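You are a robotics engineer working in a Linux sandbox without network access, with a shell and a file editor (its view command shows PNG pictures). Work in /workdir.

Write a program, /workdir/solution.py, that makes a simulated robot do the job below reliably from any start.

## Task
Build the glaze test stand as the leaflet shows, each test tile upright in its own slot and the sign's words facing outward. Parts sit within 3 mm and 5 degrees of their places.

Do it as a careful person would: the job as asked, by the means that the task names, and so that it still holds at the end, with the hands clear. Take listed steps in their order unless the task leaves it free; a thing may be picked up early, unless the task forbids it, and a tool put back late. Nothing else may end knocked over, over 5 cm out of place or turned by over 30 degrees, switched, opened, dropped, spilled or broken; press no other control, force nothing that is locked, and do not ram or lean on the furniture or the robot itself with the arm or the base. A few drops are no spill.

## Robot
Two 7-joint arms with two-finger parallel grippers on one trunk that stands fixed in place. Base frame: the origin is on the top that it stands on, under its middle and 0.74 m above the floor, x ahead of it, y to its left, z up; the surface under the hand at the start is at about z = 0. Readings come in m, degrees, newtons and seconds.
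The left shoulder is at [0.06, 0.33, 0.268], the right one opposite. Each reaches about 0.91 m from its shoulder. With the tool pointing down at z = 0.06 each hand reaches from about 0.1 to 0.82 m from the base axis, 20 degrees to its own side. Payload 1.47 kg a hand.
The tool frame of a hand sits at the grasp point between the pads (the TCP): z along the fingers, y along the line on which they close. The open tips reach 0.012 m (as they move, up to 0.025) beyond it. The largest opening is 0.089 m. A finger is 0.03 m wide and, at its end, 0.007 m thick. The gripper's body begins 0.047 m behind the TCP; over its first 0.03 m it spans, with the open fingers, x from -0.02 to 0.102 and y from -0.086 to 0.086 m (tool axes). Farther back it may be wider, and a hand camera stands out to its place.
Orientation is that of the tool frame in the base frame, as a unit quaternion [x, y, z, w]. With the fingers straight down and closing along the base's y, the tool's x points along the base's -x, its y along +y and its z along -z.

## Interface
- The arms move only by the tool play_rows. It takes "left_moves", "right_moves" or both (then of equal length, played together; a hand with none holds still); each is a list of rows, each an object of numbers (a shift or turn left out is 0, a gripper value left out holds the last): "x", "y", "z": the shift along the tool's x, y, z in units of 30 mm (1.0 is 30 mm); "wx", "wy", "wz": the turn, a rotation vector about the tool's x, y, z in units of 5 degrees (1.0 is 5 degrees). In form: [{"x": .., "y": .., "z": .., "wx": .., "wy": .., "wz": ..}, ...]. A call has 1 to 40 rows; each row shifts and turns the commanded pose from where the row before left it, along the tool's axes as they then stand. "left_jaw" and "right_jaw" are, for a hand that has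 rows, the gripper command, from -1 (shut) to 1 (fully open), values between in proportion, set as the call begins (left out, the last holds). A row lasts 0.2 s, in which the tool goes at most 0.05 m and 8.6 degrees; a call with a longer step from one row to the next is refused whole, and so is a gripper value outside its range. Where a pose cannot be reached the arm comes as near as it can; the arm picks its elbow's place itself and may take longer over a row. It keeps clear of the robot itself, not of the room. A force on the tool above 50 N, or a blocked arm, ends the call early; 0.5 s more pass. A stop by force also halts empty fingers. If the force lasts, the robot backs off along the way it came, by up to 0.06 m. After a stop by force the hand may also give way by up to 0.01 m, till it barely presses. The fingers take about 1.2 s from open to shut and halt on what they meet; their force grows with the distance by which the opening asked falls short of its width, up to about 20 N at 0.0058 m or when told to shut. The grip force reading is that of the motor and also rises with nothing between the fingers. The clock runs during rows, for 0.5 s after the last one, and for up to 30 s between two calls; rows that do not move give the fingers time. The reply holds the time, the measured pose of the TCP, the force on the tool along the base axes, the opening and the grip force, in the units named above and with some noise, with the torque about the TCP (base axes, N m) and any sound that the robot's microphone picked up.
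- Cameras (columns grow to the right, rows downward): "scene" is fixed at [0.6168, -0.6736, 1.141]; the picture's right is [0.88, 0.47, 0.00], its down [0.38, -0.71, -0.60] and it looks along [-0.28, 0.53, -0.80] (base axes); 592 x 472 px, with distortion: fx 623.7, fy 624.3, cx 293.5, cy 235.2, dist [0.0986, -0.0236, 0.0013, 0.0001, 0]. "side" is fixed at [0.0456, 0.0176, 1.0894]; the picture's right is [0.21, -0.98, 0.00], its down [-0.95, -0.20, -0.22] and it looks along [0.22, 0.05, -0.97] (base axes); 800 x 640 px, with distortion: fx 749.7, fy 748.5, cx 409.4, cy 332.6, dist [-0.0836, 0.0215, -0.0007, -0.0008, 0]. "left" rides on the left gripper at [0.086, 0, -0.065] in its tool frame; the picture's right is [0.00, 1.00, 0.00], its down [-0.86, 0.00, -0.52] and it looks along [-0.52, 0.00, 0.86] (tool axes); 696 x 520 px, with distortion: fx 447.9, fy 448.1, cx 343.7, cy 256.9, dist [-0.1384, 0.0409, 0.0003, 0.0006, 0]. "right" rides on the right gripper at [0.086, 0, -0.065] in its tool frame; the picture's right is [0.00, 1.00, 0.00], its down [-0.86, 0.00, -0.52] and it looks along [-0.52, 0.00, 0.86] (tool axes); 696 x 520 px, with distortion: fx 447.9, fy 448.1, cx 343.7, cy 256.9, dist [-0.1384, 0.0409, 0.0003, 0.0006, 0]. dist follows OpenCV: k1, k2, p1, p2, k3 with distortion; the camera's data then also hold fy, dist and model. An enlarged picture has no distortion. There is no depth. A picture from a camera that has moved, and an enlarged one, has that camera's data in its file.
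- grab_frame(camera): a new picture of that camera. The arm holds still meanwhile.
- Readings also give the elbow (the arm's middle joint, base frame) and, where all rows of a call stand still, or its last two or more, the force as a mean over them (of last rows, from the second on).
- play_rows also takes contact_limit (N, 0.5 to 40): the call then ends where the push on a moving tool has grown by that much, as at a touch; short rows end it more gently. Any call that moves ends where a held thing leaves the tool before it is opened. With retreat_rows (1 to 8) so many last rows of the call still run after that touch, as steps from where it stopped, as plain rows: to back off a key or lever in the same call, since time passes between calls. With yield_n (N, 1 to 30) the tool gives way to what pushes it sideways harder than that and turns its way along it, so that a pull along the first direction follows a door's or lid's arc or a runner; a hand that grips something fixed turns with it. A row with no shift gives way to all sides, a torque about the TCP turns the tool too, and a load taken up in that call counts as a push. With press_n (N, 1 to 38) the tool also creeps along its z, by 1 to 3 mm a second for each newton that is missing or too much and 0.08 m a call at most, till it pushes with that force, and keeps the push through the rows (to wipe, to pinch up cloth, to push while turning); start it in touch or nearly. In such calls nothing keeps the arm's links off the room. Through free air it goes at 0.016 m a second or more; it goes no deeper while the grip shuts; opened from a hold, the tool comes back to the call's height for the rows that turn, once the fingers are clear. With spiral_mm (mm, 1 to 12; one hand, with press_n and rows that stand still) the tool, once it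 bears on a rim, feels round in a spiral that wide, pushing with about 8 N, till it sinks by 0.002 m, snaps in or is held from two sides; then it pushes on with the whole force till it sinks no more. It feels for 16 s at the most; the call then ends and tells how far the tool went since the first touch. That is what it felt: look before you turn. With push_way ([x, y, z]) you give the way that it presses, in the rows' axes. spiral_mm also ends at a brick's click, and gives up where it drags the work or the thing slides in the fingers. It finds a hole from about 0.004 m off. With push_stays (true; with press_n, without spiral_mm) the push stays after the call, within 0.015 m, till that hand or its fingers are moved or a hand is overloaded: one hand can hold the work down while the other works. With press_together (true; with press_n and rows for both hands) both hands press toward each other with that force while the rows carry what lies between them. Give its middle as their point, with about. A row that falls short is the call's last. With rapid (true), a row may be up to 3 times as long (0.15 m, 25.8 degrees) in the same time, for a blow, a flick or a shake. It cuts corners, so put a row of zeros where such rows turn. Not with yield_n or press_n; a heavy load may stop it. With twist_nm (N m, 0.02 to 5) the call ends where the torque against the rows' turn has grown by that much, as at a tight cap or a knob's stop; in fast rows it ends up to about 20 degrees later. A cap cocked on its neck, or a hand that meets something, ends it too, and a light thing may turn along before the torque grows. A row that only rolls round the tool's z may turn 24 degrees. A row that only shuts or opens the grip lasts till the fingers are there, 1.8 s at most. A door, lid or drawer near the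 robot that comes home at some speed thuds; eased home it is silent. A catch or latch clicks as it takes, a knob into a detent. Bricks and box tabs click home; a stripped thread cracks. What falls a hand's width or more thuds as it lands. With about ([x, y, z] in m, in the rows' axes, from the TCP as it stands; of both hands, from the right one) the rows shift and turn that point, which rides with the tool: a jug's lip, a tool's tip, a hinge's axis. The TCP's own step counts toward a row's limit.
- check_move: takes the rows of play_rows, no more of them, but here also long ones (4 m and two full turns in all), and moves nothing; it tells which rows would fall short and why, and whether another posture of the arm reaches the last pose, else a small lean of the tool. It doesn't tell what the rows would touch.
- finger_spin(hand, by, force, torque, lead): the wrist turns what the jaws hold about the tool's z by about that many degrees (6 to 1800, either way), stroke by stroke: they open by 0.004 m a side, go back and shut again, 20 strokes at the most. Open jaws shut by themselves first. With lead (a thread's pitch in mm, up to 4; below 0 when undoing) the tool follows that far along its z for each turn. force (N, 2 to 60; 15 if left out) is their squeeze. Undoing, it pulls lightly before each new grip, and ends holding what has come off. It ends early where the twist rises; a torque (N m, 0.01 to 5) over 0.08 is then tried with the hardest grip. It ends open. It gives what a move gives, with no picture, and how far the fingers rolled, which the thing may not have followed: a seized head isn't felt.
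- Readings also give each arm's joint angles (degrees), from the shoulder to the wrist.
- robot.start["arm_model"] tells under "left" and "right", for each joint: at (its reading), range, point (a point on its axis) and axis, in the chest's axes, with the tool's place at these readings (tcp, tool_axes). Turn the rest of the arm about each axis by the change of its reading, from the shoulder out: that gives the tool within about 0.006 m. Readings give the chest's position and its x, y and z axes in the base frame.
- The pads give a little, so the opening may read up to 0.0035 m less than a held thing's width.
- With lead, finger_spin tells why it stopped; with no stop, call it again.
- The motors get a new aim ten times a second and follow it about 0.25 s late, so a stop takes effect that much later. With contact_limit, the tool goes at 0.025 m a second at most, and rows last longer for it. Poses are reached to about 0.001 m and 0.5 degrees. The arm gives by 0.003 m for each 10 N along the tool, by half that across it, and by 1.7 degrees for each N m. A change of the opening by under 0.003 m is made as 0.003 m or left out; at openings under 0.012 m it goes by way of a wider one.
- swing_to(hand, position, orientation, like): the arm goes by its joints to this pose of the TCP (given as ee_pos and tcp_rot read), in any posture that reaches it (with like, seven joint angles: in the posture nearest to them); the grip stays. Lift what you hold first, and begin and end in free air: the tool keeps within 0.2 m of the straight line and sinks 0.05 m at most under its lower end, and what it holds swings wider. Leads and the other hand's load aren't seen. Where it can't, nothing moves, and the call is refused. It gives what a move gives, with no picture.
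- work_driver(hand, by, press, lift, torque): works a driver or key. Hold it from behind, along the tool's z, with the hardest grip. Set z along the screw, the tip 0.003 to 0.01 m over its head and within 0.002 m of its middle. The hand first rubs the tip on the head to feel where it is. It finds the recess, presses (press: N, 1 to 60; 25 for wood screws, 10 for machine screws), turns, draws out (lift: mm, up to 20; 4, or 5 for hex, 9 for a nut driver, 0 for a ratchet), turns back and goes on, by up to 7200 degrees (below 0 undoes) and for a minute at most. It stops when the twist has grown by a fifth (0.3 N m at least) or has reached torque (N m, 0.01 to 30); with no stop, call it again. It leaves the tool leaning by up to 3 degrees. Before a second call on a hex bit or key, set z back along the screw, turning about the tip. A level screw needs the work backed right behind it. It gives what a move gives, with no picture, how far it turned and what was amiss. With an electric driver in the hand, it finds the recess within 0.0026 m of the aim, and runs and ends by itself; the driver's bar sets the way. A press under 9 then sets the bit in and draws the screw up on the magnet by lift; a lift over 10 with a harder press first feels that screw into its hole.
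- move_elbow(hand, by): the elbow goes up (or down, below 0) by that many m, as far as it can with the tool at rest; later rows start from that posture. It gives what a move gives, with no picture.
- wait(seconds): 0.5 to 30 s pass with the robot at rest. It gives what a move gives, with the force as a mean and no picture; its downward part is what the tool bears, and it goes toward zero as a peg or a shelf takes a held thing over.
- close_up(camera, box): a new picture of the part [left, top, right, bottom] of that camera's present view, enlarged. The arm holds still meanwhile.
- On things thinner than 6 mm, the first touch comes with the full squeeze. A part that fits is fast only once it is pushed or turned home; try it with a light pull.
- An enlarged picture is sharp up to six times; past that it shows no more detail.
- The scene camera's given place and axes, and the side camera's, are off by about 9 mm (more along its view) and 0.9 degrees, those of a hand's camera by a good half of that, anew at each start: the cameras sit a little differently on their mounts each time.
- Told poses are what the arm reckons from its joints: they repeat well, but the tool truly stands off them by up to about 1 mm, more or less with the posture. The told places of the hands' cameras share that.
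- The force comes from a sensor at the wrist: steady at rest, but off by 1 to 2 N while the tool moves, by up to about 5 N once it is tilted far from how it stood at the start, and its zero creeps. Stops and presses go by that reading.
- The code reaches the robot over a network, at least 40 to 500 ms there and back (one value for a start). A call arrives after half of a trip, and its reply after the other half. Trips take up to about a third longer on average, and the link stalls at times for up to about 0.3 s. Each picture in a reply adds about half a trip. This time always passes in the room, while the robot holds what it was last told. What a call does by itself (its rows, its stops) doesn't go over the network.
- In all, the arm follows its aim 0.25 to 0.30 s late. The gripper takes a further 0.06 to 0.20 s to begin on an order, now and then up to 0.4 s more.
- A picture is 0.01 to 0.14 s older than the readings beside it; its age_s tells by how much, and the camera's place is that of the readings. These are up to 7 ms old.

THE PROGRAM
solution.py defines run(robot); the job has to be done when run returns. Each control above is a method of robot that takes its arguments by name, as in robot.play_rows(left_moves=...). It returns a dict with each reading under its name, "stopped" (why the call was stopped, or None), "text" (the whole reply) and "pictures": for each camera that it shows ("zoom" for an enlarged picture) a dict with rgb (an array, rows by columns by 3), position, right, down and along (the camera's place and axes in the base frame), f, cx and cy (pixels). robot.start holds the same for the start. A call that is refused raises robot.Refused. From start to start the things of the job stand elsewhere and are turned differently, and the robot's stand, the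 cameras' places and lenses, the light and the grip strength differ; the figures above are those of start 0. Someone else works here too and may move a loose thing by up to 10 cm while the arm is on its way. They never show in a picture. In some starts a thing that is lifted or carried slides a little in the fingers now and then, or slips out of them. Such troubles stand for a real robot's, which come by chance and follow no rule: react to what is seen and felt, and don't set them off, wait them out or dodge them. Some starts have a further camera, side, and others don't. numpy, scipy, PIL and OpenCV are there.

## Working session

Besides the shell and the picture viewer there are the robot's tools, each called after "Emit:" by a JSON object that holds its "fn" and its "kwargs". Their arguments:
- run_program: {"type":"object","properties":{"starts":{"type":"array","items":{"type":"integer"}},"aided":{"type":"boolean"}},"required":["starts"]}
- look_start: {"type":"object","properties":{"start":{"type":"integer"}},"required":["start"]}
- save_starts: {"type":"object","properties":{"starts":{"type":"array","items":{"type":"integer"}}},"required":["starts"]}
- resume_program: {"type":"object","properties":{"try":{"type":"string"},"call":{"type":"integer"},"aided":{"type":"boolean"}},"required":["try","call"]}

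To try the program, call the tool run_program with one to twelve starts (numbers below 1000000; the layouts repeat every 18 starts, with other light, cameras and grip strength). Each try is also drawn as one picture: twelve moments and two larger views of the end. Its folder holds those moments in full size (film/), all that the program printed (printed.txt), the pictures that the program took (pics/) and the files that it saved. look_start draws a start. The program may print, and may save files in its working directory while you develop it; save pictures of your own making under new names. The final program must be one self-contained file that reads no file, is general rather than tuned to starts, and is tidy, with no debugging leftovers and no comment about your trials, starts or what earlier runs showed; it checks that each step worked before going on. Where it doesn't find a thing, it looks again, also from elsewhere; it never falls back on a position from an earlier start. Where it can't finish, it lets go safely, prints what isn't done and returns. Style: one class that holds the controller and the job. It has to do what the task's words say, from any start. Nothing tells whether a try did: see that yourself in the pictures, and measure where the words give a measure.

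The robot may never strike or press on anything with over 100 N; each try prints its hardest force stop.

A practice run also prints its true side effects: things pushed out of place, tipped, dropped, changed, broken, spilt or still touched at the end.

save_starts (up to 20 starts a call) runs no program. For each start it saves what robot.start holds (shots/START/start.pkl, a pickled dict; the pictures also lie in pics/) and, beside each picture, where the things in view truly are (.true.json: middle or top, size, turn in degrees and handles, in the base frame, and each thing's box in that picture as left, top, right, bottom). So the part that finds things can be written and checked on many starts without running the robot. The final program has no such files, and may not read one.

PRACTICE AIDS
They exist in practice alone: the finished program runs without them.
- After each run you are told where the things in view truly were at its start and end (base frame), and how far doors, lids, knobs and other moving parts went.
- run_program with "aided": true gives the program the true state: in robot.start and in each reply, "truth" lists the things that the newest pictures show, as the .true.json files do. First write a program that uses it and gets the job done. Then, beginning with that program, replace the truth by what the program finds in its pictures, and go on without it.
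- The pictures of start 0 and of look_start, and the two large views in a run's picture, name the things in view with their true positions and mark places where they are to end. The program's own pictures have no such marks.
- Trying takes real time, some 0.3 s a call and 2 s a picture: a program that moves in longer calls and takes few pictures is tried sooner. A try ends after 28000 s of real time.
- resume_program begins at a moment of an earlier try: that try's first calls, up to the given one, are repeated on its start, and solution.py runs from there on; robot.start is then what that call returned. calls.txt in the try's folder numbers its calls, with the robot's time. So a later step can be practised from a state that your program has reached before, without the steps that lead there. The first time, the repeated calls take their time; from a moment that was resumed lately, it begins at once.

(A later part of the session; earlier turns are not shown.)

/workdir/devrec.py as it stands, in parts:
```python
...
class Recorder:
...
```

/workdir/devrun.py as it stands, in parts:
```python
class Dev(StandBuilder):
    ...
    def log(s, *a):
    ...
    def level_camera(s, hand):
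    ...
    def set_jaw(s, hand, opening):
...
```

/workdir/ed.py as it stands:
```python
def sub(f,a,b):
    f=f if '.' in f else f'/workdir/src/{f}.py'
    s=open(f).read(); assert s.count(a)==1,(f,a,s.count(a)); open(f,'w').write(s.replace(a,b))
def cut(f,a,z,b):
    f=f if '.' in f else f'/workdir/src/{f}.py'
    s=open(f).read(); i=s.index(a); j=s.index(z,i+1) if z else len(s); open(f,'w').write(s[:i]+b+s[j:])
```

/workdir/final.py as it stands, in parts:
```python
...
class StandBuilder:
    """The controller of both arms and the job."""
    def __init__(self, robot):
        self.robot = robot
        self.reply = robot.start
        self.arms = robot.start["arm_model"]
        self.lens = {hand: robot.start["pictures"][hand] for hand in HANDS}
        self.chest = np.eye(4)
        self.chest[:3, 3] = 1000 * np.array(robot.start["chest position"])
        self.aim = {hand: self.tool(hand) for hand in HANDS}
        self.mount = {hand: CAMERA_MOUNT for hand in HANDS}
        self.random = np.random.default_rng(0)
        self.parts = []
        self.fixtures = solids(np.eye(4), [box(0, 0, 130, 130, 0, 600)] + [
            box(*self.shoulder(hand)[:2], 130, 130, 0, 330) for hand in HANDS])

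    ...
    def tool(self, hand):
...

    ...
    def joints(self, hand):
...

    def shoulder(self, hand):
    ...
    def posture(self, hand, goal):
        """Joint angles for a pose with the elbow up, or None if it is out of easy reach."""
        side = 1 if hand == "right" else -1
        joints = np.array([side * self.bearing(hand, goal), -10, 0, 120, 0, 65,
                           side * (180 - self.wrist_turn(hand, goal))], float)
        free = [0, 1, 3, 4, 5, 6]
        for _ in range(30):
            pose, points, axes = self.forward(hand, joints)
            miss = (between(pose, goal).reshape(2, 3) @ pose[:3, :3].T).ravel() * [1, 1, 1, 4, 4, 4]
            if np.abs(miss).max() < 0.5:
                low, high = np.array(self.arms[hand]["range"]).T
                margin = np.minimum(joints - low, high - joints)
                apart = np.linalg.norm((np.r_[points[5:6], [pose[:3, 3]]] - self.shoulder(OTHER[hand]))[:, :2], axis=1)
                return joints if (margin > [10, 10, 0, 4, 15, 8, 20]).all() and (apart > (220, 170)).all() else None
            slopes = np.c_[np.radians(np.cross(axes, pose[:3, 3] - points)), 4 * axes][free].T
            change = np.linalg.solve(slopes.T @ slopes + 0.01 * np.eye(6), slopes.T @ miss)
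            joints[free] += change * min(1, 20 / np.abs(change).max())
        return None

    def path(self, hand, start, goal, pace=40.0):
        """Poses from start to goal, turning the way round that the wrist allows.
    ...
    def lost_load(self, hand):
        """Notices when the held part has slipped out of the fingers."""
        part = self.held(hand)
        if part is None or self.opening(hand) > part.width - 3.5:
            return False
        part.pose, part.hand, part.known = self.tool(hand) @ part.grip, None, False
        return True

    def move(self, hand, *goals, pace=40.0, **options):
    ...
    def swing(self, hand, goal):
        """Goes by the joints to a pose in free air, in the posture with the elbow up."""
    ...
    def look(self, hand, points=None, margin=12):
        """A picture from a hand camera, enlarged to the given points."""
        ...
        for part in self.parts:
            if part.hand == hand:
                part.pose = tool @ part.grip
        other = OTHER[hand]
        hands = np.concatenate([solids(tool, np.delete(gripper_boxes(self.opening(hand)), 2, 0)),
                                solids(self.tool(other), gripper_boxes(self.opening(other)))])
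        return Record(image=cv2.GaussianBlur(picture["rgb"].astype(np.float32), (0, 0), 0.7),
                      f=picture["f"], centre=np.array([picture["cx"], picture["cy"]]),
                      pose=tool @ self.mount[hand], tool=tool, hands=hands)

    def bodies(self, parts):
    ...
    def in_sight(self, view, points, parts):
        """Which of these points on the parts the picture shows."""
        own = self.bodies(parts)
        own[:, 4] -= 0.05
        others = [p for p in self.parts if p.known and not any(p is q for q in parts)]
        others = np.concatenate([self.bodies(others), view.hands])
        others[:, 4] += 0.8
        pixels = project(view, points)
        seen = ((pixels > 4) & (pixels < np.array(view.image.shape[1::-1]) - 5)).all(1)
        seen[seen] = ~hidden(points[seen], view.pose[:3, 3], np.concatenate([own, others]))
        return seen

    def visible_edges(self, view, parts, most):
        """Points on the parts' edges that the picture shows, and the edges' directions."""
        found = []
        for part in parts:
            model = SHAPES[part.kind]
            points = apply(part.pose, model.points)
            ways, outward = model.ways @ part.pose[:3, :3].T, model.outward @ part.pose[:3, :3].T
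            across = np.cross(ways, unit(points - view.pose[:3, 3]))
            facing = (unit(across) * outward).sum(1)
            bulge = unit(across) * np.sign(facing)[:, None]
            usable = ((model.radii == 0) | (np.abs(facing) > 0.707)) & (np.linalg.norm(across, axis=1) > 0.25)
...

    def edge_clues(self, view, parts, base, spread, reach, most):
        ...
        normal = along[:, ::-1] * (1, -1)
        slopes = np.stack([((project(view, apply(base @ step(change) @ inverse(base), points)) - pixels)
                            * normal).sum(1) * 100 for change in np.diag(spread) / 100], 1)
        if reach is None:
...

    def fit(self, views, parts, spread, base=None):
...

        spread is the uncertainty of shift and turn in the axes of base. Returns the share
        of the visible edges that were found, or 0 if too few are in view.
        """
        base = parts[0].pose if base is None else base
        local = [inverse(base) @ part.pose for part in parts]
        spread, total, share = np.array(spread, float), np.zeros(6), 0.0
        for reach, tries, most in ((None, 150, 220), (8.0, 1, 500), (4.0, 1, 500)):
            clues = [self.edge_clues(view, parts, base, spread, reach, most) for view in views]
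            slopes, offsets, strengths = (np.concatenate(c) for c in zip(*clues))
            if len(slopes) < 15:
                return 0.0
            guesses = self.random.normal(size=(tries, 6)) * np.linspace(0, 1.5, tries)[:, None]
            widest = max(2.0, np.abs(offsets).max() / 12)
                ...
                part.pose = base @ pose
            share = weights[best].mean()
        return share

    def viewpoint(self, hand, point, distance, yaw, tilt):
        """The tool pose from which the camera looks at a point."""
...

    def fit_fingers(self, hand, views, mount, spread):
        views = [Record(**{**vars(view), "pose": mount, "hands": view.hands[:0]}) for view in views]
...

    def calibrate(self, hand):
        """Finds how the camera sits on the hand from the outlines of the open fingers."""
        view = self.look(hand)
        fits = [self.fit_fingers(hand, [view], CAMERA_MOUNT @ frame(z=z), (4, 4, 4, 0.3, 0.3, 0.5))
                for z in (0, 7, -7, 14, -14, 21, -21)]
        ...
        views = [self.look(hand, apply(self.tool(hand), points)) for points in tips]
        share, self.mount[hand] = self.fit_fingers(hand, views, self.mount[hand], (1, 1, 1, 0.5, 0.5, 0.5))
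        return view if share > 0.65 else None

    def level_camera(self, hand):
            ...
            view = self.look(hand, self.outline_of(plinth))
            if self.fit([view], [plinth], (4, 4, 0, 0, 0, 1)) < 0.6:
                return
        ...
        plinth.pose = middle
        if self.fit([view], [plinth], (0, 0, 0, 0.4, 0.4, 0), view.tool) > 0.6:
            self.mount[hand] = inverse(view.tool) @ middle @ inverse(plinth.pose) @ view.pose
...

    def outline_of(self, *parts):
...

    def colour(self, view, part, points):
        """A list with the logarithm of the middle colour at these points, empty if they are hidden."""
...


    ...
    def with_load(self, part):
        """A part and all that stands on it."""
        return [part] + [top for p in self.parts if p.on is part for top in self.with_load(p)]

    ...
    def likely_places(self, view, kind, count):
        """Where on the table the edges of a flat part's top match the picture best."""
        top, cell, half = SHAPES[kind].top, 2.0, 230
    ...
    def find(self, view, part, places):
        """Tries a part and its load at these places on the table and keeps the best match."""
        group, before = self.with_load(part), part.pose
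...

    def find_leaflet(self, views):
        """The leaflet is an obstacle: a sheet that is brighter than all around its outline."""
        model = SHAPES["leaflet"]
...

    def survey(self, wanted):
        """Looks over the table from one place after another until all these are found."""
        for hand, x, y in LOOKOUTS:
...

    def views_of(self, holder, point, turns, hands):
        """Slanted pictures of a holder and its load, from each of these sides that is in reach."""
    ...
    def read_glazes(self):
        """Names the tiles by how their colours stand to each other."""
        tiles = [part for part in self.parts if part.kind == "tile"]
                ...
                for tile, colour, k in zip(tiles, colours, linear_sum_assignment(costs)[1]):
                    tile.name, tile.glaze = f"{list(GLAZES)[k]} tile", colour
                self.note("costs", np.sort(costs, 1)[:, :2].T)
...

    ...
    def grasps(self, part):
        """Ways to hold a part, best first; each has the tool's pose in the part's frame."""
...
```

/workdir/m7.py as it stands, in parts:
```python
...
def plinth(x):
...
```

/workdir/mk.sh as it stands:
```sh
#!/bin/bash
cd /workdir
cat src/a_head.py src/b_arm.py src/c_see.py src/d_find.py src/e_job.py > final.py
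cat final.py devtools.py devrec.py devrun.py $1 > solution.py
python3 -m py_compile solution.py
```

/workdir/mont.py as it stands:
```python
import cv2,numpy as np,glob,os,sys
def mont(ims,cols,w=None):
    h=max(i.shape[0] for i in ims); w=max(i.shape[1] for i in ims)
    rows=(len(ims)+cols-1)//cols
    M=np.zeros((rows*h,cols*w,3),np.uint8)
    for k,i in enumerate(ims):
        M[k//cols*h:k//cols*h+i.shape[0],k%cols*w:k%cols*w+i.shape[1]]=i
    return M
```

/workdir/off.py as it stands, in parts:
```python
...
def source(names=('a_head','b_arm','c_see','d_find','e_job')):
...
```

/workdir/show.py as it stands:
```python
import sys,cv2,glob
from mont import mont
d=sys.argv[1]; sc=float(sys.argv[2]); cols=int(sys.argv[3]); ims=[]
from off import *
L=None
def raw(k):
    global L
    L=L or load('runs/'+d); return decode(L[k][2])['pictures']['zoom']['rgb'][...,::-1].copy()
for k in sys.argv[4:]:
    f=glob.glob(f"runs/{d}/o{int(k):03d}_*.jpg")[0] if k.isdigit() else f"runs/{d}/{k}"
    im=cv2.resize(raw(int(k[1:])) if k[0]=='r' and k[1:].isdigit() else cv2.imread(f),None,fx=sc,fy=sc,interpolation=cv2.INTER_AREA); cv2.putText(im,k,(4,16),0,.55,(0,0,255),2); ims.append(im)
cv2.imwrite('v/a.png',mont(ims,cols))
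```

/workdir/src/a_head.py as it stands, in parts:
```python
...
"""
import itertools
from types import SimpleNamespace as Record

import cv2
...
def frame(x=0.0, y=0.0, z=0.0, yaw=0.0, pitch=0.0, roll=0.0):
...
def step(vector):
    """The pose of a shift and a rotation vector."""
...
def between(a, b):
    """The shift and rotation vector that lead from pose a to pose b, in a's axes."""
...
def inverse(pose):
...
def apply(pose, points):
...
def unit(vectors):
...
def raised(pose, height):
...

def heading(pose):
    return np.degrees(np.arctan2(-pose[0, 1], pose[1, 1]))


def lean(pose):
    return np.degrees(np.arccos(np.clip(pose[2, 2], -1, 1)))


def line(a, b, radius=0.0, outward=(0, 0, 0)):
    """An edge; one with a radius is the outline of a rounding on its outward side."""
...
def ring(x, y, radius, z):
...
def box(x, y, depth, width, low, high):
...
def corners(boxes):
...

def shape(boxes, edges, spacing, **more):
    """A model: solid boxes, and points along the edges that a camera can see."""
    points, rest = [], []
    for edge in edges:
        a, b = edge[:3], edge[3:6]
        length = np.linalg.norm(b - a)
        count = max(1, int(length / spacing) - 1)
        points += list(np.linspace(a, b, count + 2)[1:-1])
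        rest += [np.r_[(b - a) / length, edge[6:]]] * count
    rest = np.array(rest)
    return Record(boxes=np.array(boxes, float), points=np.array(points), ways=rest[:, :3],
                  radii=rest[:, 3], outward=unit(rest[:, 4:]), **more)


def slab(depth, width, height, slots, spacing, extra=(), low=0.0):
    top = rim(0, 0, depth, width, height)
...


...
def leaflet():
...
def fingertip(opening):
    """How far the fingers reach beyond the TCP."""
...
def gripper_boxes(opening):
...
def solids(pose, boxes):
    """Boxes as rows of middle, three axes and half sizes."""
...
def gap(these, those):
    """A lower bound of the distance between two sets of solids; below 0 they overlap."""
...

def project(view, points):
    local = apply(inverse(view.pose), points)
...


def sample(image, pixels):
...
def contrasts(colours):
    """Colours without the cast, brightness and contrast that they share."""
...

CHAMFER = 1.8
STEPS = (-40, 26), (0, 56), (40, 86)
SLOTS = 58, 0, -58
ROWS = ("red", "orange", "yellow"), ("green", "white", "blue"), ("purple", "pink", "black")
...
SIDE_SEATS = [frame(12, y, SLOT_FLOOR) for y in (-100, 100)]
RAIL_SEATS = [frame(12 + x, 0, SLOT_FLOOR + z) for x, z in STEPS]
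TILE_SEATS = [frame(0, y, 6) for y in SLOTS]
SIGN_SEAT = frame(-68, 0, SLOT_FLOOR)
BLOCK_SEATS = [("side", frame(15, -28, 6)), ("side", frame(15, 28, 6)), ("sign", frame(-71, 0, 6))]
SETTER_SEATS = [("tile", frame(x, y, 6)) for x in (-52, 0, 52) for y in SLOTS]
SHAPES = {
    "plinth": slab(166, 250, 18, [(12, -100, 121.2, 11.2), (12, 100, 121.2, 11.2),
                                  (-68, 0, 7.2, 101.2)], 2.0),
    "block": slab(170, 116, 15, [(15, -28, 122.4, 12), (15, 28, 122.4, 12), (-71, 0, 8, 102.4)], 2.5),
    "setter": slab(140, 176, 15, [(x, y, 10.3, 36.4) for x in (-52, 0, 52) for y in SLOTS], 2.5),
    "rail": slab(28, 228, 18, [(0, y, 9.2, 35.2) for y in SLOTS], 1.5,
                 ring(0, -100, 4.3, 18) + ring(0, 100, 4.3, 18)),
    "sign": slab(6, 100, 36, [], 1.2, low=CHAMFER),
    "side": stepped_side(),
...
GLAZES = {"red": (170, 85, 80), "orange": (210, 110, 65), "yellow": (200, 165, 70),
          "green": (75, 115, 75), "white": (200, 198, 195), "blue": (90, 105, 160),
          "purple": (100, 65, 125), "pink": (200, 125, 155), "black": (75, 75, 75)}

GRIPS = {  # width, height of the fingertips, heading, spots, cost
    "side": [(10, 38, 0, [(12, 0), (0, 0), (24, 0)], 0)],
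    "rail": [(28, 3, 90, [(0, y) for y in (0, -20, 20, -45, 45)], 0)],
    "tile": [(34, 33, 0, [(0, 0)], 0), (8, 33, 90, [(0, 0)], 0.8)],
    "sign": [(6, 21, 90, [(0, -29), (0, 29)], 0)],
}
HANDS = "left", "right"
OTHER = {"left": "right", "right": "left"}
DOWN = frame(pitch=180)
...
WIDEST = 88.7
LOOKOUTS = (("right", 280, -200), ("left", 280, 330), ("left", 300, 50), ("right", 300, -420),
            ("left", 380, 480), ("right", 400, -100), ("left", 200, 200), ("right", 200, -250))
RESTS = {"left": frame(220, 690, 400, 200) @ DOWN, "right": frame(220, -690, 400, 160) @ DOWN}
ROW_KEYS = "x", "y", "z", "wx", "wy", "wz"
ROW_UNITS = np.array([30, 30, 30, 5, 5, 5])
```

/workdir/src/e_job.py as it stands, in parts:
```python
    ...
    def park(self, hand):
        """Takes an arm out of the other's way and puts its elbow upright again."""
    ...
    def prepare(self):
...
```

View /workdir/v/a.png

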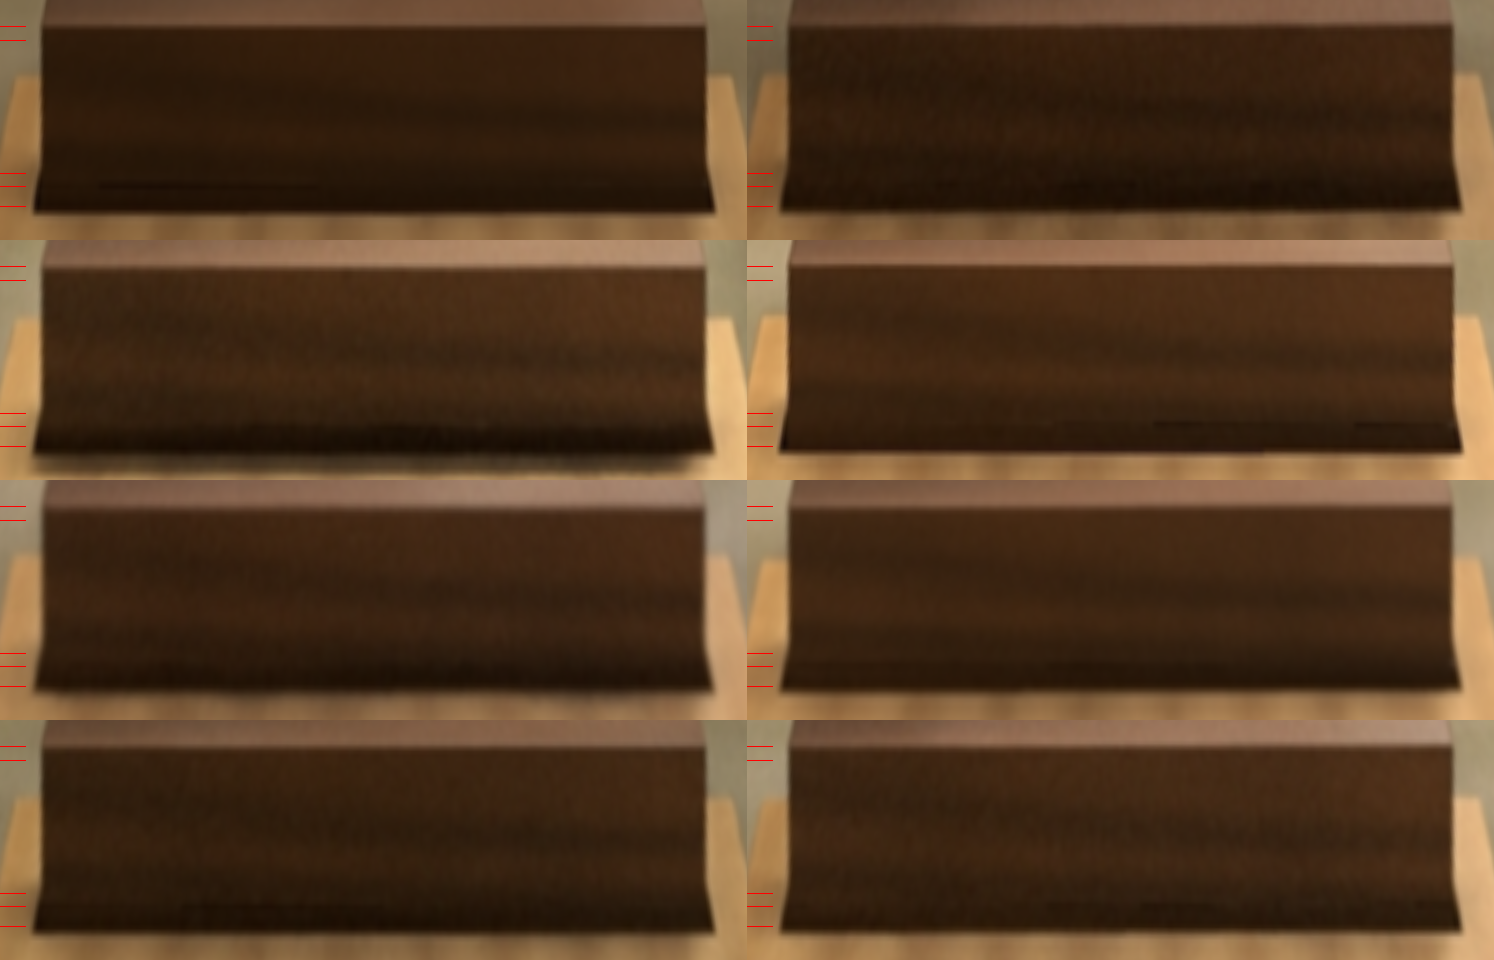

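```bash
cd /workdir; cat > x_hand.py <<'E'

X, Y, Z = np.eye(3)
GRIPS2 = {  # axes that may point up, closing axis, width, height of the fingertips, spots, cost
    "side": [([Z], Y, 10, 38, [(12, 0, 0)], 0), ([Y, -Y], X, 80, 1.5, [(20, 0, 42)], 0), ([Y, -Y], Z, 56, 1.5, [(-18, 0, 28)], 0)],
    "rail": [([Z], X, 28, 3, [(0, 0, 0)], 0), ([X, -X], Z, 18, 10, [(0, 45, 9)], 0)],
    "tile": [([Z], Y, 34, 33, [(0, 0, 0)], 0), ([Z], X, 8, 33, [(0, 0, 0)], 0.8), ([X, -X], Y, 34, 1.2, [(0, 0, 8)], 0), ([X,-X], Z, 55, 1.2, [(0, 0, 27.5)], 0)],
    "sign": [([Z], X, 6, 21, [(0, -29, 0)], 0), ([X, -X], Z, 36, 1.0, [(0, 22, 18)], 0)],
}
def grasp(kind, k, turn, pitch=0):
    ups, across, width, tip, spots, cost = GRIPS2[kind][k]
    up = ups[0]; spot = np.array(spots[0], float)
    pose = np.eye(4); pose[:3, :3] = np.c_[np.cross(turn * across, -up), turn * across, -up]
    low = (corners(SHAPES[kind].boxes) @ up).min()
    pose[:3, 3] = spot + up * (low + tip + 15 * np.sin(np.radians(abs(pitch))) - spot @ up)
    return pose @ frame(pitch=pitch) @ frame(z=-fingertip(width)), width

def run(robot):
    b = Dev(Recorder(robot)); b.prepare()
    sign = [p for p in b.parts if p.kind == 'sign'][0]
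    for v in b.views_of(b.block, (-50, 0, 15), (0, 30, -30), HANDS):
        x = 3 * np.sign(apply(inverse(sign.pose), v.pose[:3, 3])[0])
        ys, zs = np.meshgrid(np.arange(56, -56, -.15), np.arange(40, 4, -.15))
        cv2.imwrite('front.png', sample(v.image, project(v, apply(sign.pose, np.stack([ys * 0 + x, ys, zs], -1))))[..., ::-1]); break
    for hand in HANDS: b.park(hand)
    for kind, kg, kt in (('tile', 2, 0), ('tile', 2, 1), ('side', 1, 0), ('side', 2, 0), ('sign', 1, 0), ('rail', 1, 0)):
        best = None
        for tg, tt in itertools.product((1, -1), repeat=2):
            (g, wg), (t, wt) = grasp(kind, kg, tg), grasp(kind, kt, tt)
            room = min(gap(solids(g, gripper_boxes(wg + 10)), solids(t @ frame(z=-d), gripper_boxes(wt + 10))) for d in (0, 20, 40))
            a, c = g[:3, 2], t[:3, 2]
            m = np.eye(4); m[:3, 1], m[:3, 2] = unit(c - a), -unit(a + c); m[:3, 0] = np.cross(m[:3, 1], m[:3, 2]); m[:3, 3] = (g[:3, 3] + t[:3, 3]) / 2
            for yaw in (0, 20, -20, 40, -40):
                P = frame(380, 0, 350, yaw) @ inverse(m)
                ok = b.posture('left', P @ g) is not None and b.posture('right', P @ t) is not None and b.posture('right', P @ t @ frame(z=-90)) is not None
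                if ok: break
            print(kind, kg, kt, tg, tt, 'room %.1f' % room, ok, yaw)
            if ok and (best is None or room > best[0]): best = room, P @ g, P @ t, wg, wt
        if best is None: continue
        room, G, T, wg, wt = best
        print(' giver', b.move('left', G, opening=wg), b.joints('left'))
        print(' taker', b.move('right', T @ frame(z=-90), opening=wt + 10), b.joints('right'))
        print(' approach', b.move('right', T, pace=4, contact_limit=4), between(T, b.tool('right')), between(G, b.tool('left')), b.reply['text'][:400])
        cv2.imwrite(f'h_{kind}{kg}{kt}.png', b.robot.grab_frame(camera='scene')['pictures']['scene']['rgb'][..., ::-1])
        print(' back', b.move('left', G @ frame(z=-70), pace=10, opening=wg + 10), b.move('right', T @ frame(z=-90), pace=10))
        b.move('left', RESTS['left']); b.move('right', RESTS['right'])
E
./mk.sh x_hand.py
```

```text
(no output)
```

Emit:
{"fn": "run_program", "kwargs": {"starts": [0]}}

```text
start 0: the program ran to its end; ended at 314 s after 85 calls; force stops 0; side effects: none; picture: runs/017_start0/film.png
truly, at the start (base frame, m): stepped side middle [0.338, 0.257, 0.057], turned -98.0 degrees; stepped side middle [0.33, 0.201, 0.057], turned -98.0 degrees; title sign middle [0.249, 0.241, 0.024], turned -98.0 degrees; slotted rail middle [0.277, 0.343, 0.009], turned -6.0 degrees; red test tile middle [0.385, -0.23, 0.034], turned -65.0 degrees; orange test tile middle [0.408, -0.155, 0.034], turned -65.0 degrees; yellow test tile middle [0.338, -0.252, 0.034], turned -65.0 degrees; slotted rail middle [0.33, 0.4, 0.009], turned 0.0 degrees; green test tile middle [0.363, -0.305, 0.034], turned -65.0 degrees; white test tile middle [0.457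, -0.26, 0.034], turned -65.0 degrees; blue test tile middle [0.361, -0.177, 0.034], turned -65.0 degrees; slotted rail middle [0.217, 0.502, 0.009], turned -28.0 degrees; purple test tile middle [0.433, -0.208, 0.034], turned -65.0 degrees; pink test tile middle [0.41, -0.282, 0.034], turned -65.0 degrees; black test tile middle [0.314, -0.199, 0.034], turned -65.0 degrees; parts block middle [0.319, 0.231, 0.008], turned -98.0 degrees
truly, at the end (base frame, m): stepped side middle [0.338, 0.257, 0.057], turned -98.0 degrees; stepped side middle [0.33, 0.201, 0.057], turned -98.0 degrees; title sign middle [0.249, 0.241, 0.024], turned -98.0 degrees; slotted rail middle [0.277, 0.343, 0.009], turned -6.0 degrees; red test tile middle [0.385, -0.23, 0.034], turned -65.0 degrees; orange test tile middle [0.408, -0.155, 0.034], turned -65.0 degrees; yellow test tile middle [0.338, -0.252, 0.034], turned -65.0 degrees; slotted rail middle [0.33, 0.4, 0.009], turned 0.0 degrees; green test tile middle [0.363, -0.305, 0.034], turned -65.0 degrees; white test tile middle [0.457, -0.26, 0.034], turned -65.0 degrees; blue test tile middle [0.361, -0.177, 0.034], turned -65.0 degrees; slotted rail middle [0.217, 0.502, 0.009], turned -28.0 degrees; purple test tile middle [0.433, -0.208, 0.034], turned -65.0 degrees; pink test tile middle [0.41, -0.282, 0.034], turned -65.0 degrees; black test tile middle [0.314, -0.199, 0.034], turned -65.0 degrees
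ger_force: 0.1
left_joint angles: [-7.9, -12.4, 28.5, 118.8, 52.0, 78.8, 76.1]
left_elbow: [0.046, 0.303, 0.5639]
right_ee_pos: [0.372, -0.01, 0.3539]
right_tcp_rot: [0.161, 0.909, 0.378, 0.066]
right_force: [0.3, -
 back True True
side 2 0 1 1 room -2.0 True -20
side 2 0 1 -1 room -2.0 True 0
side 2 0 -1 1 room -2.0 False -40
side 2 0 -1 -1 room -2.0 True 20
 giver True [ -5.8 -16.7  24.9 122.8  52.9  80.6 -15.1]
 taker True [  39.2  -42.8   -9.5  138.1   26.8   50.9 -140.7]
 approach True [ 0.59  1.34 -0.31  0.09 -0.1   0.03] [-0.82  0.5  -0.4  -0.03  0.01 -0.17] time_s: 228.7
left_ee_pos: [0.3715, 0.0229, 0.3447]
left_tcp_rot: [0.91, -0.159, -0.067, 0.377]
left_force: [0.4, -0.4, 0.3]
left_torque: [0.07, 0.02, -0.06]
left_opening: 0.0561
left_finger_force: 0.1
left_joint angles: [-5.8, -16.7, 24.9, 122.7, 52.9, 80.6, -15.1]
left_elbow: [0.024, 0.304, 0.5622]
right_ee_pos: [0.3874, -0.0218, 0.3571]
right_tcp_rot: [0.161, 0.91, 0.376, 0.067]
right_force: [0
 back True True
sign 1 0 1 1 room 14.0 True -20
sign 1 0 1 -1 room 14.0 True 0
sign 1 0 -1 1 room 14.0 False -40
sign 1 0 -1 -1 room 19.0 True 20
 giver True [  45.1  -35.5   -2.7  146.2   34.1   32.3 -140.4]
 taker True [ -2.   -6.8  13.7 103.5  45.8  91.3 -10.9]
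 approach True [ 0.33 -0.2  -0.62 -0.09 -0.1  -0.03] [-3.9   0.    0.11  0.14 -0.2  -0.37] time_s: 262.7
left_ee_pos: [0.3537, 0.0091, 0.348]
left_tcp_rot: [-0.164, 0.909, -0.378, 0.067]
left_force: [0.2, -0.4, 0.1]
left_torque: [0.04, 0.01, 0.0]
left_opening: 0.036
left_finger_force: 0.1
left_joint angles: [45.0, -35.5, -2.7, 146.2, 34.1, 32.4, -140.4]
left_elbow: [-0.0279, 0.4221, 0.5371]
right_ee_pos: [0.4104, -0.008, 0.3525]
right_tcp_rot: [0.91, 0.161, -0.067, -0.376]
right_force: 
 back True True
rail 1 0 1 1 room 8.0 True -20
rail 1 0 1 -1 room 8.0 True 0
rail 1 0 -1 1 room 8.0 False -40
rail 1 0 -1 -1 room 13.0 True 20
 giver True [  45.6  -34.9   -2.9  145.7   33.4   32.5 -139.5]
 taker True [ -3.3  -7.6  15.3 105.   46.   90.3 -11.4]
 approach True [ 0.78  0.61 -1.16  0.02 -0.03  0.07] [ 0.22  2.42  1.38 -0.26 -0.04 -0.42] time_s: 296.8
left_ee_pos: [0.3536, 0.0061, 0.3481]
left_tcp_rot: [-0.164, 0.91, -0.375, 0.065]
left_force: [0.3, -0.5, 0.0]
left_torque: [0.04, 0.02, 0.0]
left_opening: 0.018
left_finger_force: 0.0
left_joint angles: [45.6, -34.9, -2.9, 145.6, 33.4, 32.5, -139.5]
left_elbow: [-0.025, 0.421, 0.538]
right_ee_pos: [0.4071, -0.0064, 0.3496]
right_tcp_rot: [0.91, 0.16, -0.067, -0.377]
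right_force: [0.
 back True True
```

```bash
cd /workdir; grep -E "room|giver|taker|approach|back" runs/017_start0/printed.txt | cut -c1-170 | head -30; grep STOP runs/017_start0/log.txt; python3 show.py 017_start0 0.9 3 h_tile20.png h_side10.png h_sign10.png front.png
```

```text
tile 2 0 1 1 room 10.0 True 0
tile 2 0 1 -1 room 3.4 True 0
tile 2 0 -1 1 room 10.0 True 0
tile 2 0 -1 -1 room 10.0 True 0
 giver True [  5.3 -25.7  17.9 133.4  56.4  63.8 -90.7]
 taker True [-13.9 -30.8  19.3 123.4  54.7  85.7  88.8]
 approach True [-0.74  0.3  -0.92 -0.04  0.18  0.11] [ 1.49  0.3  -0.53 -0.11 -0.03  0.04] time_s: 127.2
 back True True
tile 2 1 1 1 room 8.8 True -20
tile 2 1 1 -1 room 8.8 True 0
tile 2 1 -1 1 room 8.8 True -20
tile 2 1 -1 -1 room 8.8 True 0
 giver True [   6.4  -12.    14.   120.5   49.6   77.6 -104. ]
 taker True [  39.3  -46.2   -8.6  140.1   25.8   51.4 -138.7]
 approach True [ 0.6   0.61  0.56  0.37 -0.06  0.14] [ 0.27 -1.29 -0.95  0.04  0.2  -0.22] time_s: 159.2
 back True True
side 1 0 1 1 room 21.0 True -20
side 1 0 1 -1 room 21.0 True 0
side 1 0 -1 1 room 12.8 True -20
side 1 0 -1 -1 room 12.8 True 0
 giver True [ -8.  -12.5  28.6 118.9  52.   78.8  76.1]
 taker True [  40.7  -44.4   -7.8  140.    26.    49.1 -137.7]
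 approach True [ 0.1   0.09 -0.93 -0.14  0.04  0.1 ] [2.34 1.48 1.09 0.15 0.33 0.01] time_s: 194.0
 back True True
side 2 0 1 1 room -2.0 True -20
side 2 0 1 -1 room -2.0 True 0
side 2 0 -1 1 room -2.0 False -40
side 2 0 -1 -1 room -2.0 True 20
 giver True [ -5.8 -16.7  24.9 122.8  52.9  80.6 -15.1]
 taker True [  39.2  -42.8   -9.5  138.1   26.8   50.9 -140.7][ WARN:0@0.045] global loadsave.cpp:275 findDecoder imread_('runs/017_start0/front.png'): can't open/read file: check file path/integrity
Traceback (most recent call last):
  File "/workdir/show.py", line 11, in <module>
    im=cv2.resize(raw(int(k[1:])) if k[0]=='r' and k[1:].isdigit() else cv2.imread(f),None,fx=sc,fy=sc,interpolation=cv2.INTER_AREA); cv2.putText(im,k,(4,16),0,.55,(0,0,255),2); ims.append(im)
cv2.error: OpenCV(4.12.0) /io/opencv/modules/imgproc/src/resize.cpp:4208: error: (-215:Assertion failed) !ssize.empty() in function 'resize'
```

View /workdir/v/a.png

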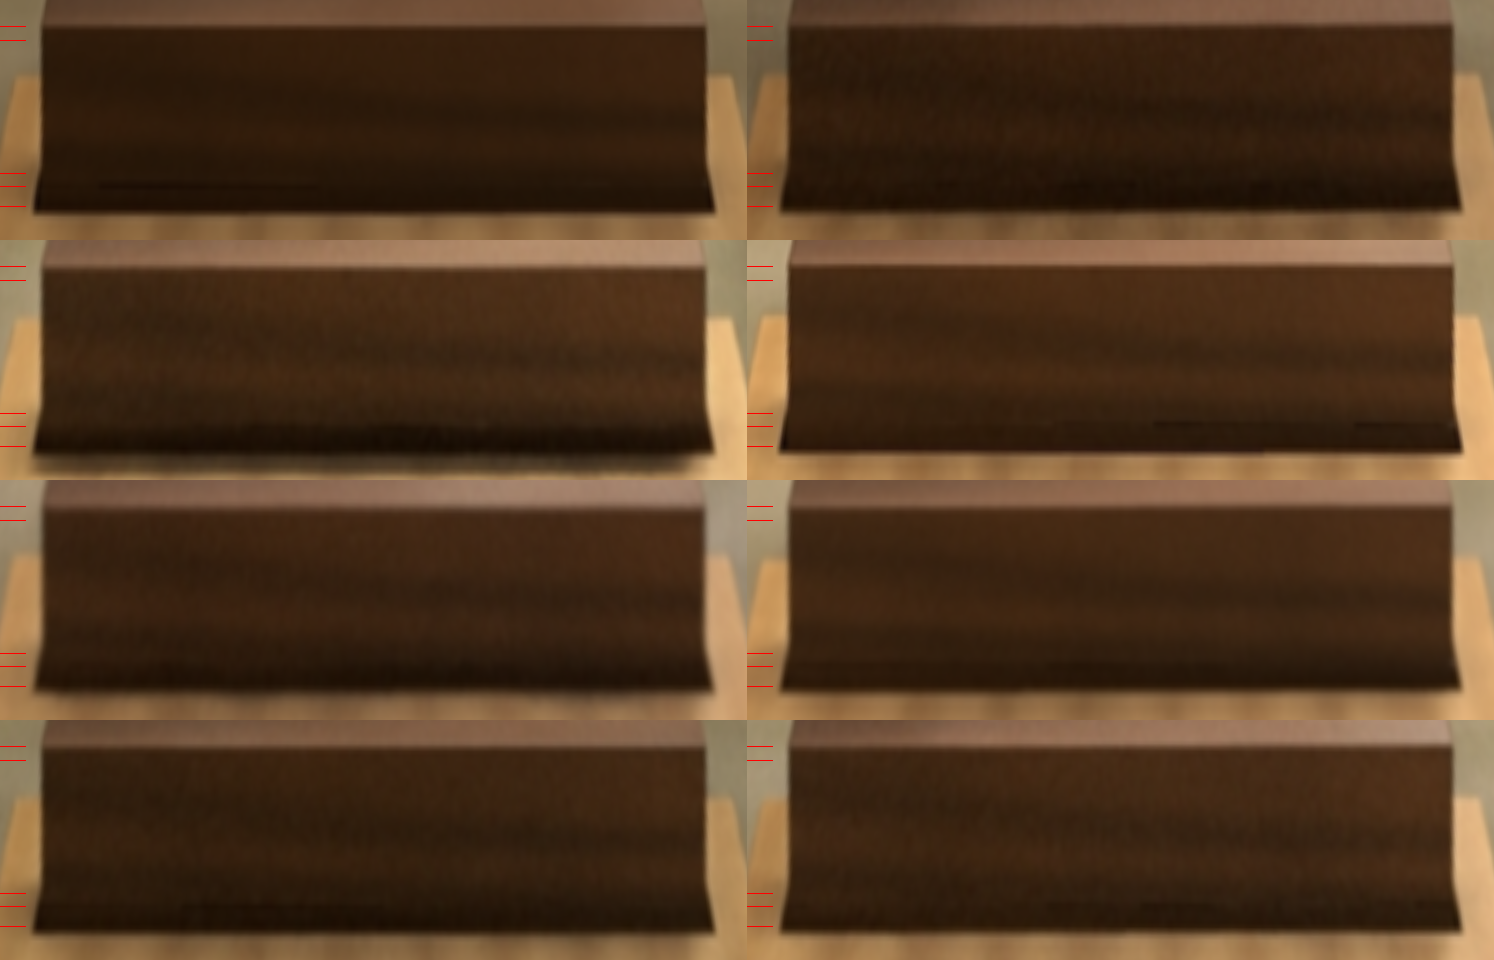

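```bash
cd /workdir; cat > e1.py <<'E'
from ed import *
sub('a_head','''def heading(pose):
    return np.degrees(np.arctan2(-pose[0, 1], pose[1, 1]))


def lean(pose):
    return np.degrees(np.arccos(np.clip(pose[2, 2], -1, 1)))
''','''def backed(tool, distance):
    """The tool lifted as steeply as the plane of its fingers allows."""
    return frame(*distance * unit(Z - tool[2, 1] * tool[:3, 1])) @ tool


def about(pivot, change):
    """A change that is given in the axes of pivot, for poses in the base frame."""
    return pivot @ change @ inverse(pivot)


def heading(pose):
    return np.degrees(np.arctan2(-pose[0, 1], pose[1, 1]))


def slant(tool):
    """The angle between the fingers and straight down."""
    return np.degrees(np.arccos(np.clip(-tool[2, 2], -1, 1)))
''')
cut('a_head','def shape(boxes','def slab(','''def shape(boxes, edges, spacing, **more):
    """A model: solid boxes, and points along the edges that a camera can see."""
    points, rest = [], []
    for number, edge in enumerate(edges):
        a, b = edge[:3], edge[3:6]
        length = np.linalg.norm(b - a)
        count = max(1, int(length / spacing) - 1)
        points += list(np.linspace(a, b, count + 2)[1:-1])
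        rest += [np.r_[(b - a) / length, edge[6:], number]] * count
    rest, boxes = np.array(rest), np.array(boxes, float)
    return Record(boxes=boxes, points=np.array(points), ways=rest[:, :3], radii=rest[:, 3],
                  outward=unit(rest[:, 4:7]), edges=rest[:, 7], spacing=spacing, **more)


''')
sub('a_head','''def project(view, points):''','''def grasps(kind):
    """Ways to hold a part, best first; each has the tool's pose in the part's frame."""
    found, boxes = [], SHAPES[kind].boxes
    for ups, across, width, tips, spots, cost in GRIPS[kind]:
        for up, tip, spot, pitch, way in itertools.product(ups, tips, np.array(spots), PITCHES, (across, -across)):
            pose = np.eye(4)
            pose[:3, :3] = np.c_[np.cross(up, way), way, -up]
            pose[:3, 3] = spot + up * (((corners(boxes) - spot) @ up).min() + tip + 15 * np.sin(np.radians(abs(pitch))))
            pose = pose @ frame(pitch=pitch) @ frame(z=-fingertip(width))
            if gap(solids(pose, gripper_boxes(width)[:4]), solids(np.eye(4), boxes)) > 3:
                found.append(Record(pose=pose, width=width, cost=cost + 0.01 * abs(pitch) + 0.05 * (tip - tips[0])
                                    + 0.015 * abs(np.linalg.norm(spot) - np.linalg.norm(spots[0]))))
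    return sorted(found, key=lambda grasp: grasp.cost)


def altered(record, **changes):
    return Record(**{**vars(record), **changes})


def bare(view):
    """The view without the things that hide others in it."""
    return altered(view, scene=[], hands=view.hands[:0])


def lens_matrix(view):
    return np.array([[view.f, 0, view.centre[0]], [0, view.f, view.centre[1]], [0, 0, 1]])


def overhead(view, spot, size):
    """The picture as seen straight down from the same place, with 1 mm a pixel on the table."""
    flat = altered(view, pose=frame(*view.pose[:3, 3], roll=180), f=view.pose[2, 3], centre=np.zeros(2))
    flat.centre = size / 2 - project(flat, spot)
    warp = lens_matrix(view) @ (inverse(view.pose) @ flat.pose)[:3, :3] @ inverse(lens_matrix(flat))
    flat.image = warped(view.image, warp, size)
    return flat


def warped(image, warp, size):
    return cv2.warpPerspective(image, warp, (size, size), flags=cv2.INTER_LINEAR | cv2.WARP_INVERSE_MAP,
                               borderMode=cv2.BORDER_REPLICATE)


def edge_maps(image, count):
    """How clear an edge each pixel lies on, from 0 to 1, for so many directions across it."""
    floor = (0.4 * (cv2.blur(image, (3, 3)).mean(2) + 40)) ** 2
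    dx, dy = cv2.Sobel(image, -1, 1, 0), cv2.Sobel(image, -1, 0, 1)
    slopes = [((float(np.cos(a)) * dx + float(np.sin(a)) * dy) ** 2).sum(2) for a in np.arange(count) * np.pi / count]
    return [slope / (slope + 4 * slopes[k - count // 2] + floor) for k, slope in enumerate(slopes)]


def project(view, points):''')
sub('a_head','''CHAMFER = 1.8
''','''X, Y, Z = np.eye(3)
CHAMFER = 1.8
''')
sub('a_head','''                 ring(0, -100, 4.3, 18) + ring(0, 100, 4.3, 18)),
    "sign": slab(6, 100, 36, [], 1.2, low=CHAMFER),''','''                 [edge for y in (-100, 100) for z in (0, 18) for edge in ring(0, y, 4.3, z)]),
    "sign": slab(6, 100, 36, [], 0.8, [line((-3, y, 12), (3, y, 12)) for y in (-50, 50)], CHAMFER),''')
cut('a_head','GRIPS = {','HANDS =','''GRIPS = {  # axes that may point up, closing axis, width, heights of the fingertips, spots, cost
    "side": [([Z], Y, 10, [38], [(12, 0, 0), (0, 0, 0), (24, 0, 0)], 0),
             ([Y, -Y], X, 80, [-4, 1.2], [(20, 0, 41)], 0),
             ([Y, -Y], Z, 56, [-4, 1.2], [(-21, 0, 28)], 0.5)],
    "rail": [([Z, -Z], X, 28, [3], [(0, y, 0) for y in (0, -20, 20, -45, 45)], 0),
             ([X, -X], Z, 18, [10], [(0, y, 9) for y in (0, -45, 45)], 0)],
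    "tile": [([Z, -Z], Y, 34, [33], [(0, 0, 0)], 0),
             ([Z, -Z], X, 8, [33], [(0, 0, 0)], 0.8),
             ([X, -X], Y, 34, [-4, 1], [(0, 0, z) for z in (10, 4, 28, 45)], 0),
             ([X, -X], Z, 55, [-4, 1], [(0, 0, 27.5)], 0.5),
             ([Y, -Y], X, 8, [14], [(0, 0, z) for z in (8, 28, 45)], 0)],
    "sign": [([Z, -Z], X, 6, [21], [(0, y, 0) for y in (-29, 29)], 0),
             ([X, -X], Z, 36, [-4, 0.8], [(0, y, 18) for y in (-20, 20, -35, 35)], 0)],
}
PITCHES = 0, 12, -12, 22, -22, 32, -32
GRASPS = {kind: grasps(kind) for kind in GRIPS}

''')
sub('a_head','''ROW_KEYS =''','''MEETING = 380, 0, 370
ROW_KEYS =''')
sub('b_arm','''        self.fixtures = solids(''','''        self.table = solids(np.eye(4), [box(400, 0, 1600, 2400, -40, 0)])
        self.fixtures = solids(''')
sub('b_arm','''        part.pose, part.hand, part.known = self.tool(hand) @ part.grip, None, False
''','''        part.pose, part.hand, part.known, part.fallen = self.tool(hand) @ part.grip, None, False, True
''')
sub('b_arm','''                apart = np.linalg.norm((np.r_[points[5:6], [pose[:3, 3]]] - self.shoulder(OTHER[hand]))[:, :2], axis=1)
''','''                wrist_and_tool = np.array([points[5], pose[:3, 3]])
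                apart = np.linalg.norm((wrist_and_tool - self.shoulder(OTHER[hand]))[:, :2], axis=1)
''')
sub('c_see','''pose=tool @ self.mount[hand], tool=tool, hands=hands)''','''pose=tool @ self.mount[hand], tool=tool, hands=hands, scene=self.parts)''')
sub('c_see','''        others = [p for p in self.parts if p.known and not any(p is q for q in parts)]
        others = np.concatenate([self.bodies(others), view.hands])
        others[:, 4] += 0.8
''','''        others = [p for p in view.scene if p.known and not any(p is q for q in parts)]
        others = np.concatenate([self.bodies(others), view.hands])
        others[:, 4] += 1.0
''')
cut('c_see','    def visible_edges(','        slopes = np.stack(','''    def visible_edges(self, view, parts, most=None):
        """Points on the parts' edges that the picture shows, and the edges' directions in it.

        With most, they are thinned to that many, such that short edges count like long ones.
        """
        found = []
        for number, part in enumerate(parts):
            model = SHAPES[part.kind]
            points = apply(part.pose, model.points)
            ways, outward = model.ways @ part.pose[:3, :3].T, model.outward @ part.pose[:3, :3].T
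            across = np.cross(ways, unit(points - view.pose[:3, 3]))
            facing = (unit(across) * outward).sum(1)
            bulge = unit(across) * (np.sign(facing) * model.radii)[:, None]
            usable = ((model.radii == 0) | (np.abs(facing) > 0.707)) & (np.linalg.norm(across, axis=1) > 0.25)
            found.append(np.c_[points + bulge, model.spacing * ways, bulge, model.edges + 1000 * number][usable])
        found = np.concatenate(found)
        found = found[self.in_sight(view, found[:, :3] + 0.5 * found[:, 6:9], parts)]
        points = found[:, :3]
        ways = project(view, points + found[:, 3:6]) - project(view, points)
        if most is None:
            return points, unit(ways)
        _, first, edge, count = np.unique(found[:, 9], return_index=True, return_inverse=True, return_counts=True)
        rate = np.minimum(np.linalg.norm(ways, axis=1) / 5, 10 / count[edge])
        rank = np.arange(len(points)) - first[edge]
        keep = np.nonzero(np.round((rank + 1) * rate) > np.round(rank * rate))[0]
        if len(keep) > most:
            keep = keep[np.linspace(0, len(keep) - 1, most).astype(int)]
        return points[keep], unit(ways[keep])

    def edge_clues(self, view, parts, base, spread, reach, most):
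        """For points on the parts' edges: how they shift in the picture as the pose changes,
        and the offsets and strengths of the picture's edges near them."""
        points, along = self.visible_edges(view, parts, most)
        if len(points) < 5:
            return np.zeros((0, 6)), np.zeros((0, 5)), np.zeros((0, 5))
        pixels, normal = project(view, points), along[:, ::-1] * (1, -1)
''')
sub('c_see','''        slopes = np.stack([((project(view, apply(base @ step(change) @ inverse(base), points)) - pixels)
                            * normal).sum(1) * 100 for change in np.diag(spread) / 100], 1)''','''        slopes = np.stack([((project(view, apply(about(base, step(change)), points)) - pixels) * normal).sum(1) * 100
                           for change in np.diag(spread) / 100], 1)''')
sub('c_see','''        spread is the uncertainty of shift and turn in the axes of base. Returns the share
        of the visible edges that were found, or 0 if too few are in view.
        """
        base = parts[0].pose if base is None else base
        local = [inverse(base) @ part.pose for part in parts]
        spread, total, share = np.array(spread, float), np.zeros(6), 0.0
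''','''        spread is the uncertainty of shift and turn in the axes of base (by default level ones
        at the first part's middle). Returns the share of the visible edges that were found,
        and a score that also grows with their number.
        """
        base = frame(*self.middle(parts[0])) if base is None else base
        local = [inverse(base) @ part.pose for part in parts]
        spread, total = np.array(spread, float), np.zeros(6)
''')
sub('c_see','''            if len(slopes) < 15:
                return 0.0
''','''            if len(slopes) < 12:
                return Record(share=0.0, score=-np.inf)
''')
sub('c_see','''            share = weights[best].mean()
        return share
''','''        return Record(share=weights[best].mean(), score=(weights[best] - 0.35).sum())

    def best_fit(self, views, part, poses, spread, base=None):
        """Fits a part from each of these poses and keeps the best match."""
        fits = []
        for pose in poses:
            part.pose = pose
            fits.append(altered(self.fit(views, [part], spread, base), pose=part.pose))
        best = max(fits, key=lambda fit: fit.score)
        part.pose = best.pose
        return best

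    def track(self, view, part, spread):
        """Refines where a part stands with its load; its place is unknown if the picture disagrees."""
        part.known = self.fit([view], self.with_load(part), (spread, spread, 0, 0, 0, spread / 2)).share > 0.4
        return part.known
''')
cut('c_see','    def fit_fingers(','    def calibrate(','''    def fit_fingers(self, views, mount, spread):
        fingers = Record(kind="fingers", pose=np.eye(4))
        fit = self.fit([altered(bare(view), pose=mount) for view in views], [fingers], spread, mount)
        return fit.share, inverse(fingers.pose) @ mount

''')
sub('c_see','self.fit_fingers(hand, [view],','self.fit_fingers([view],')
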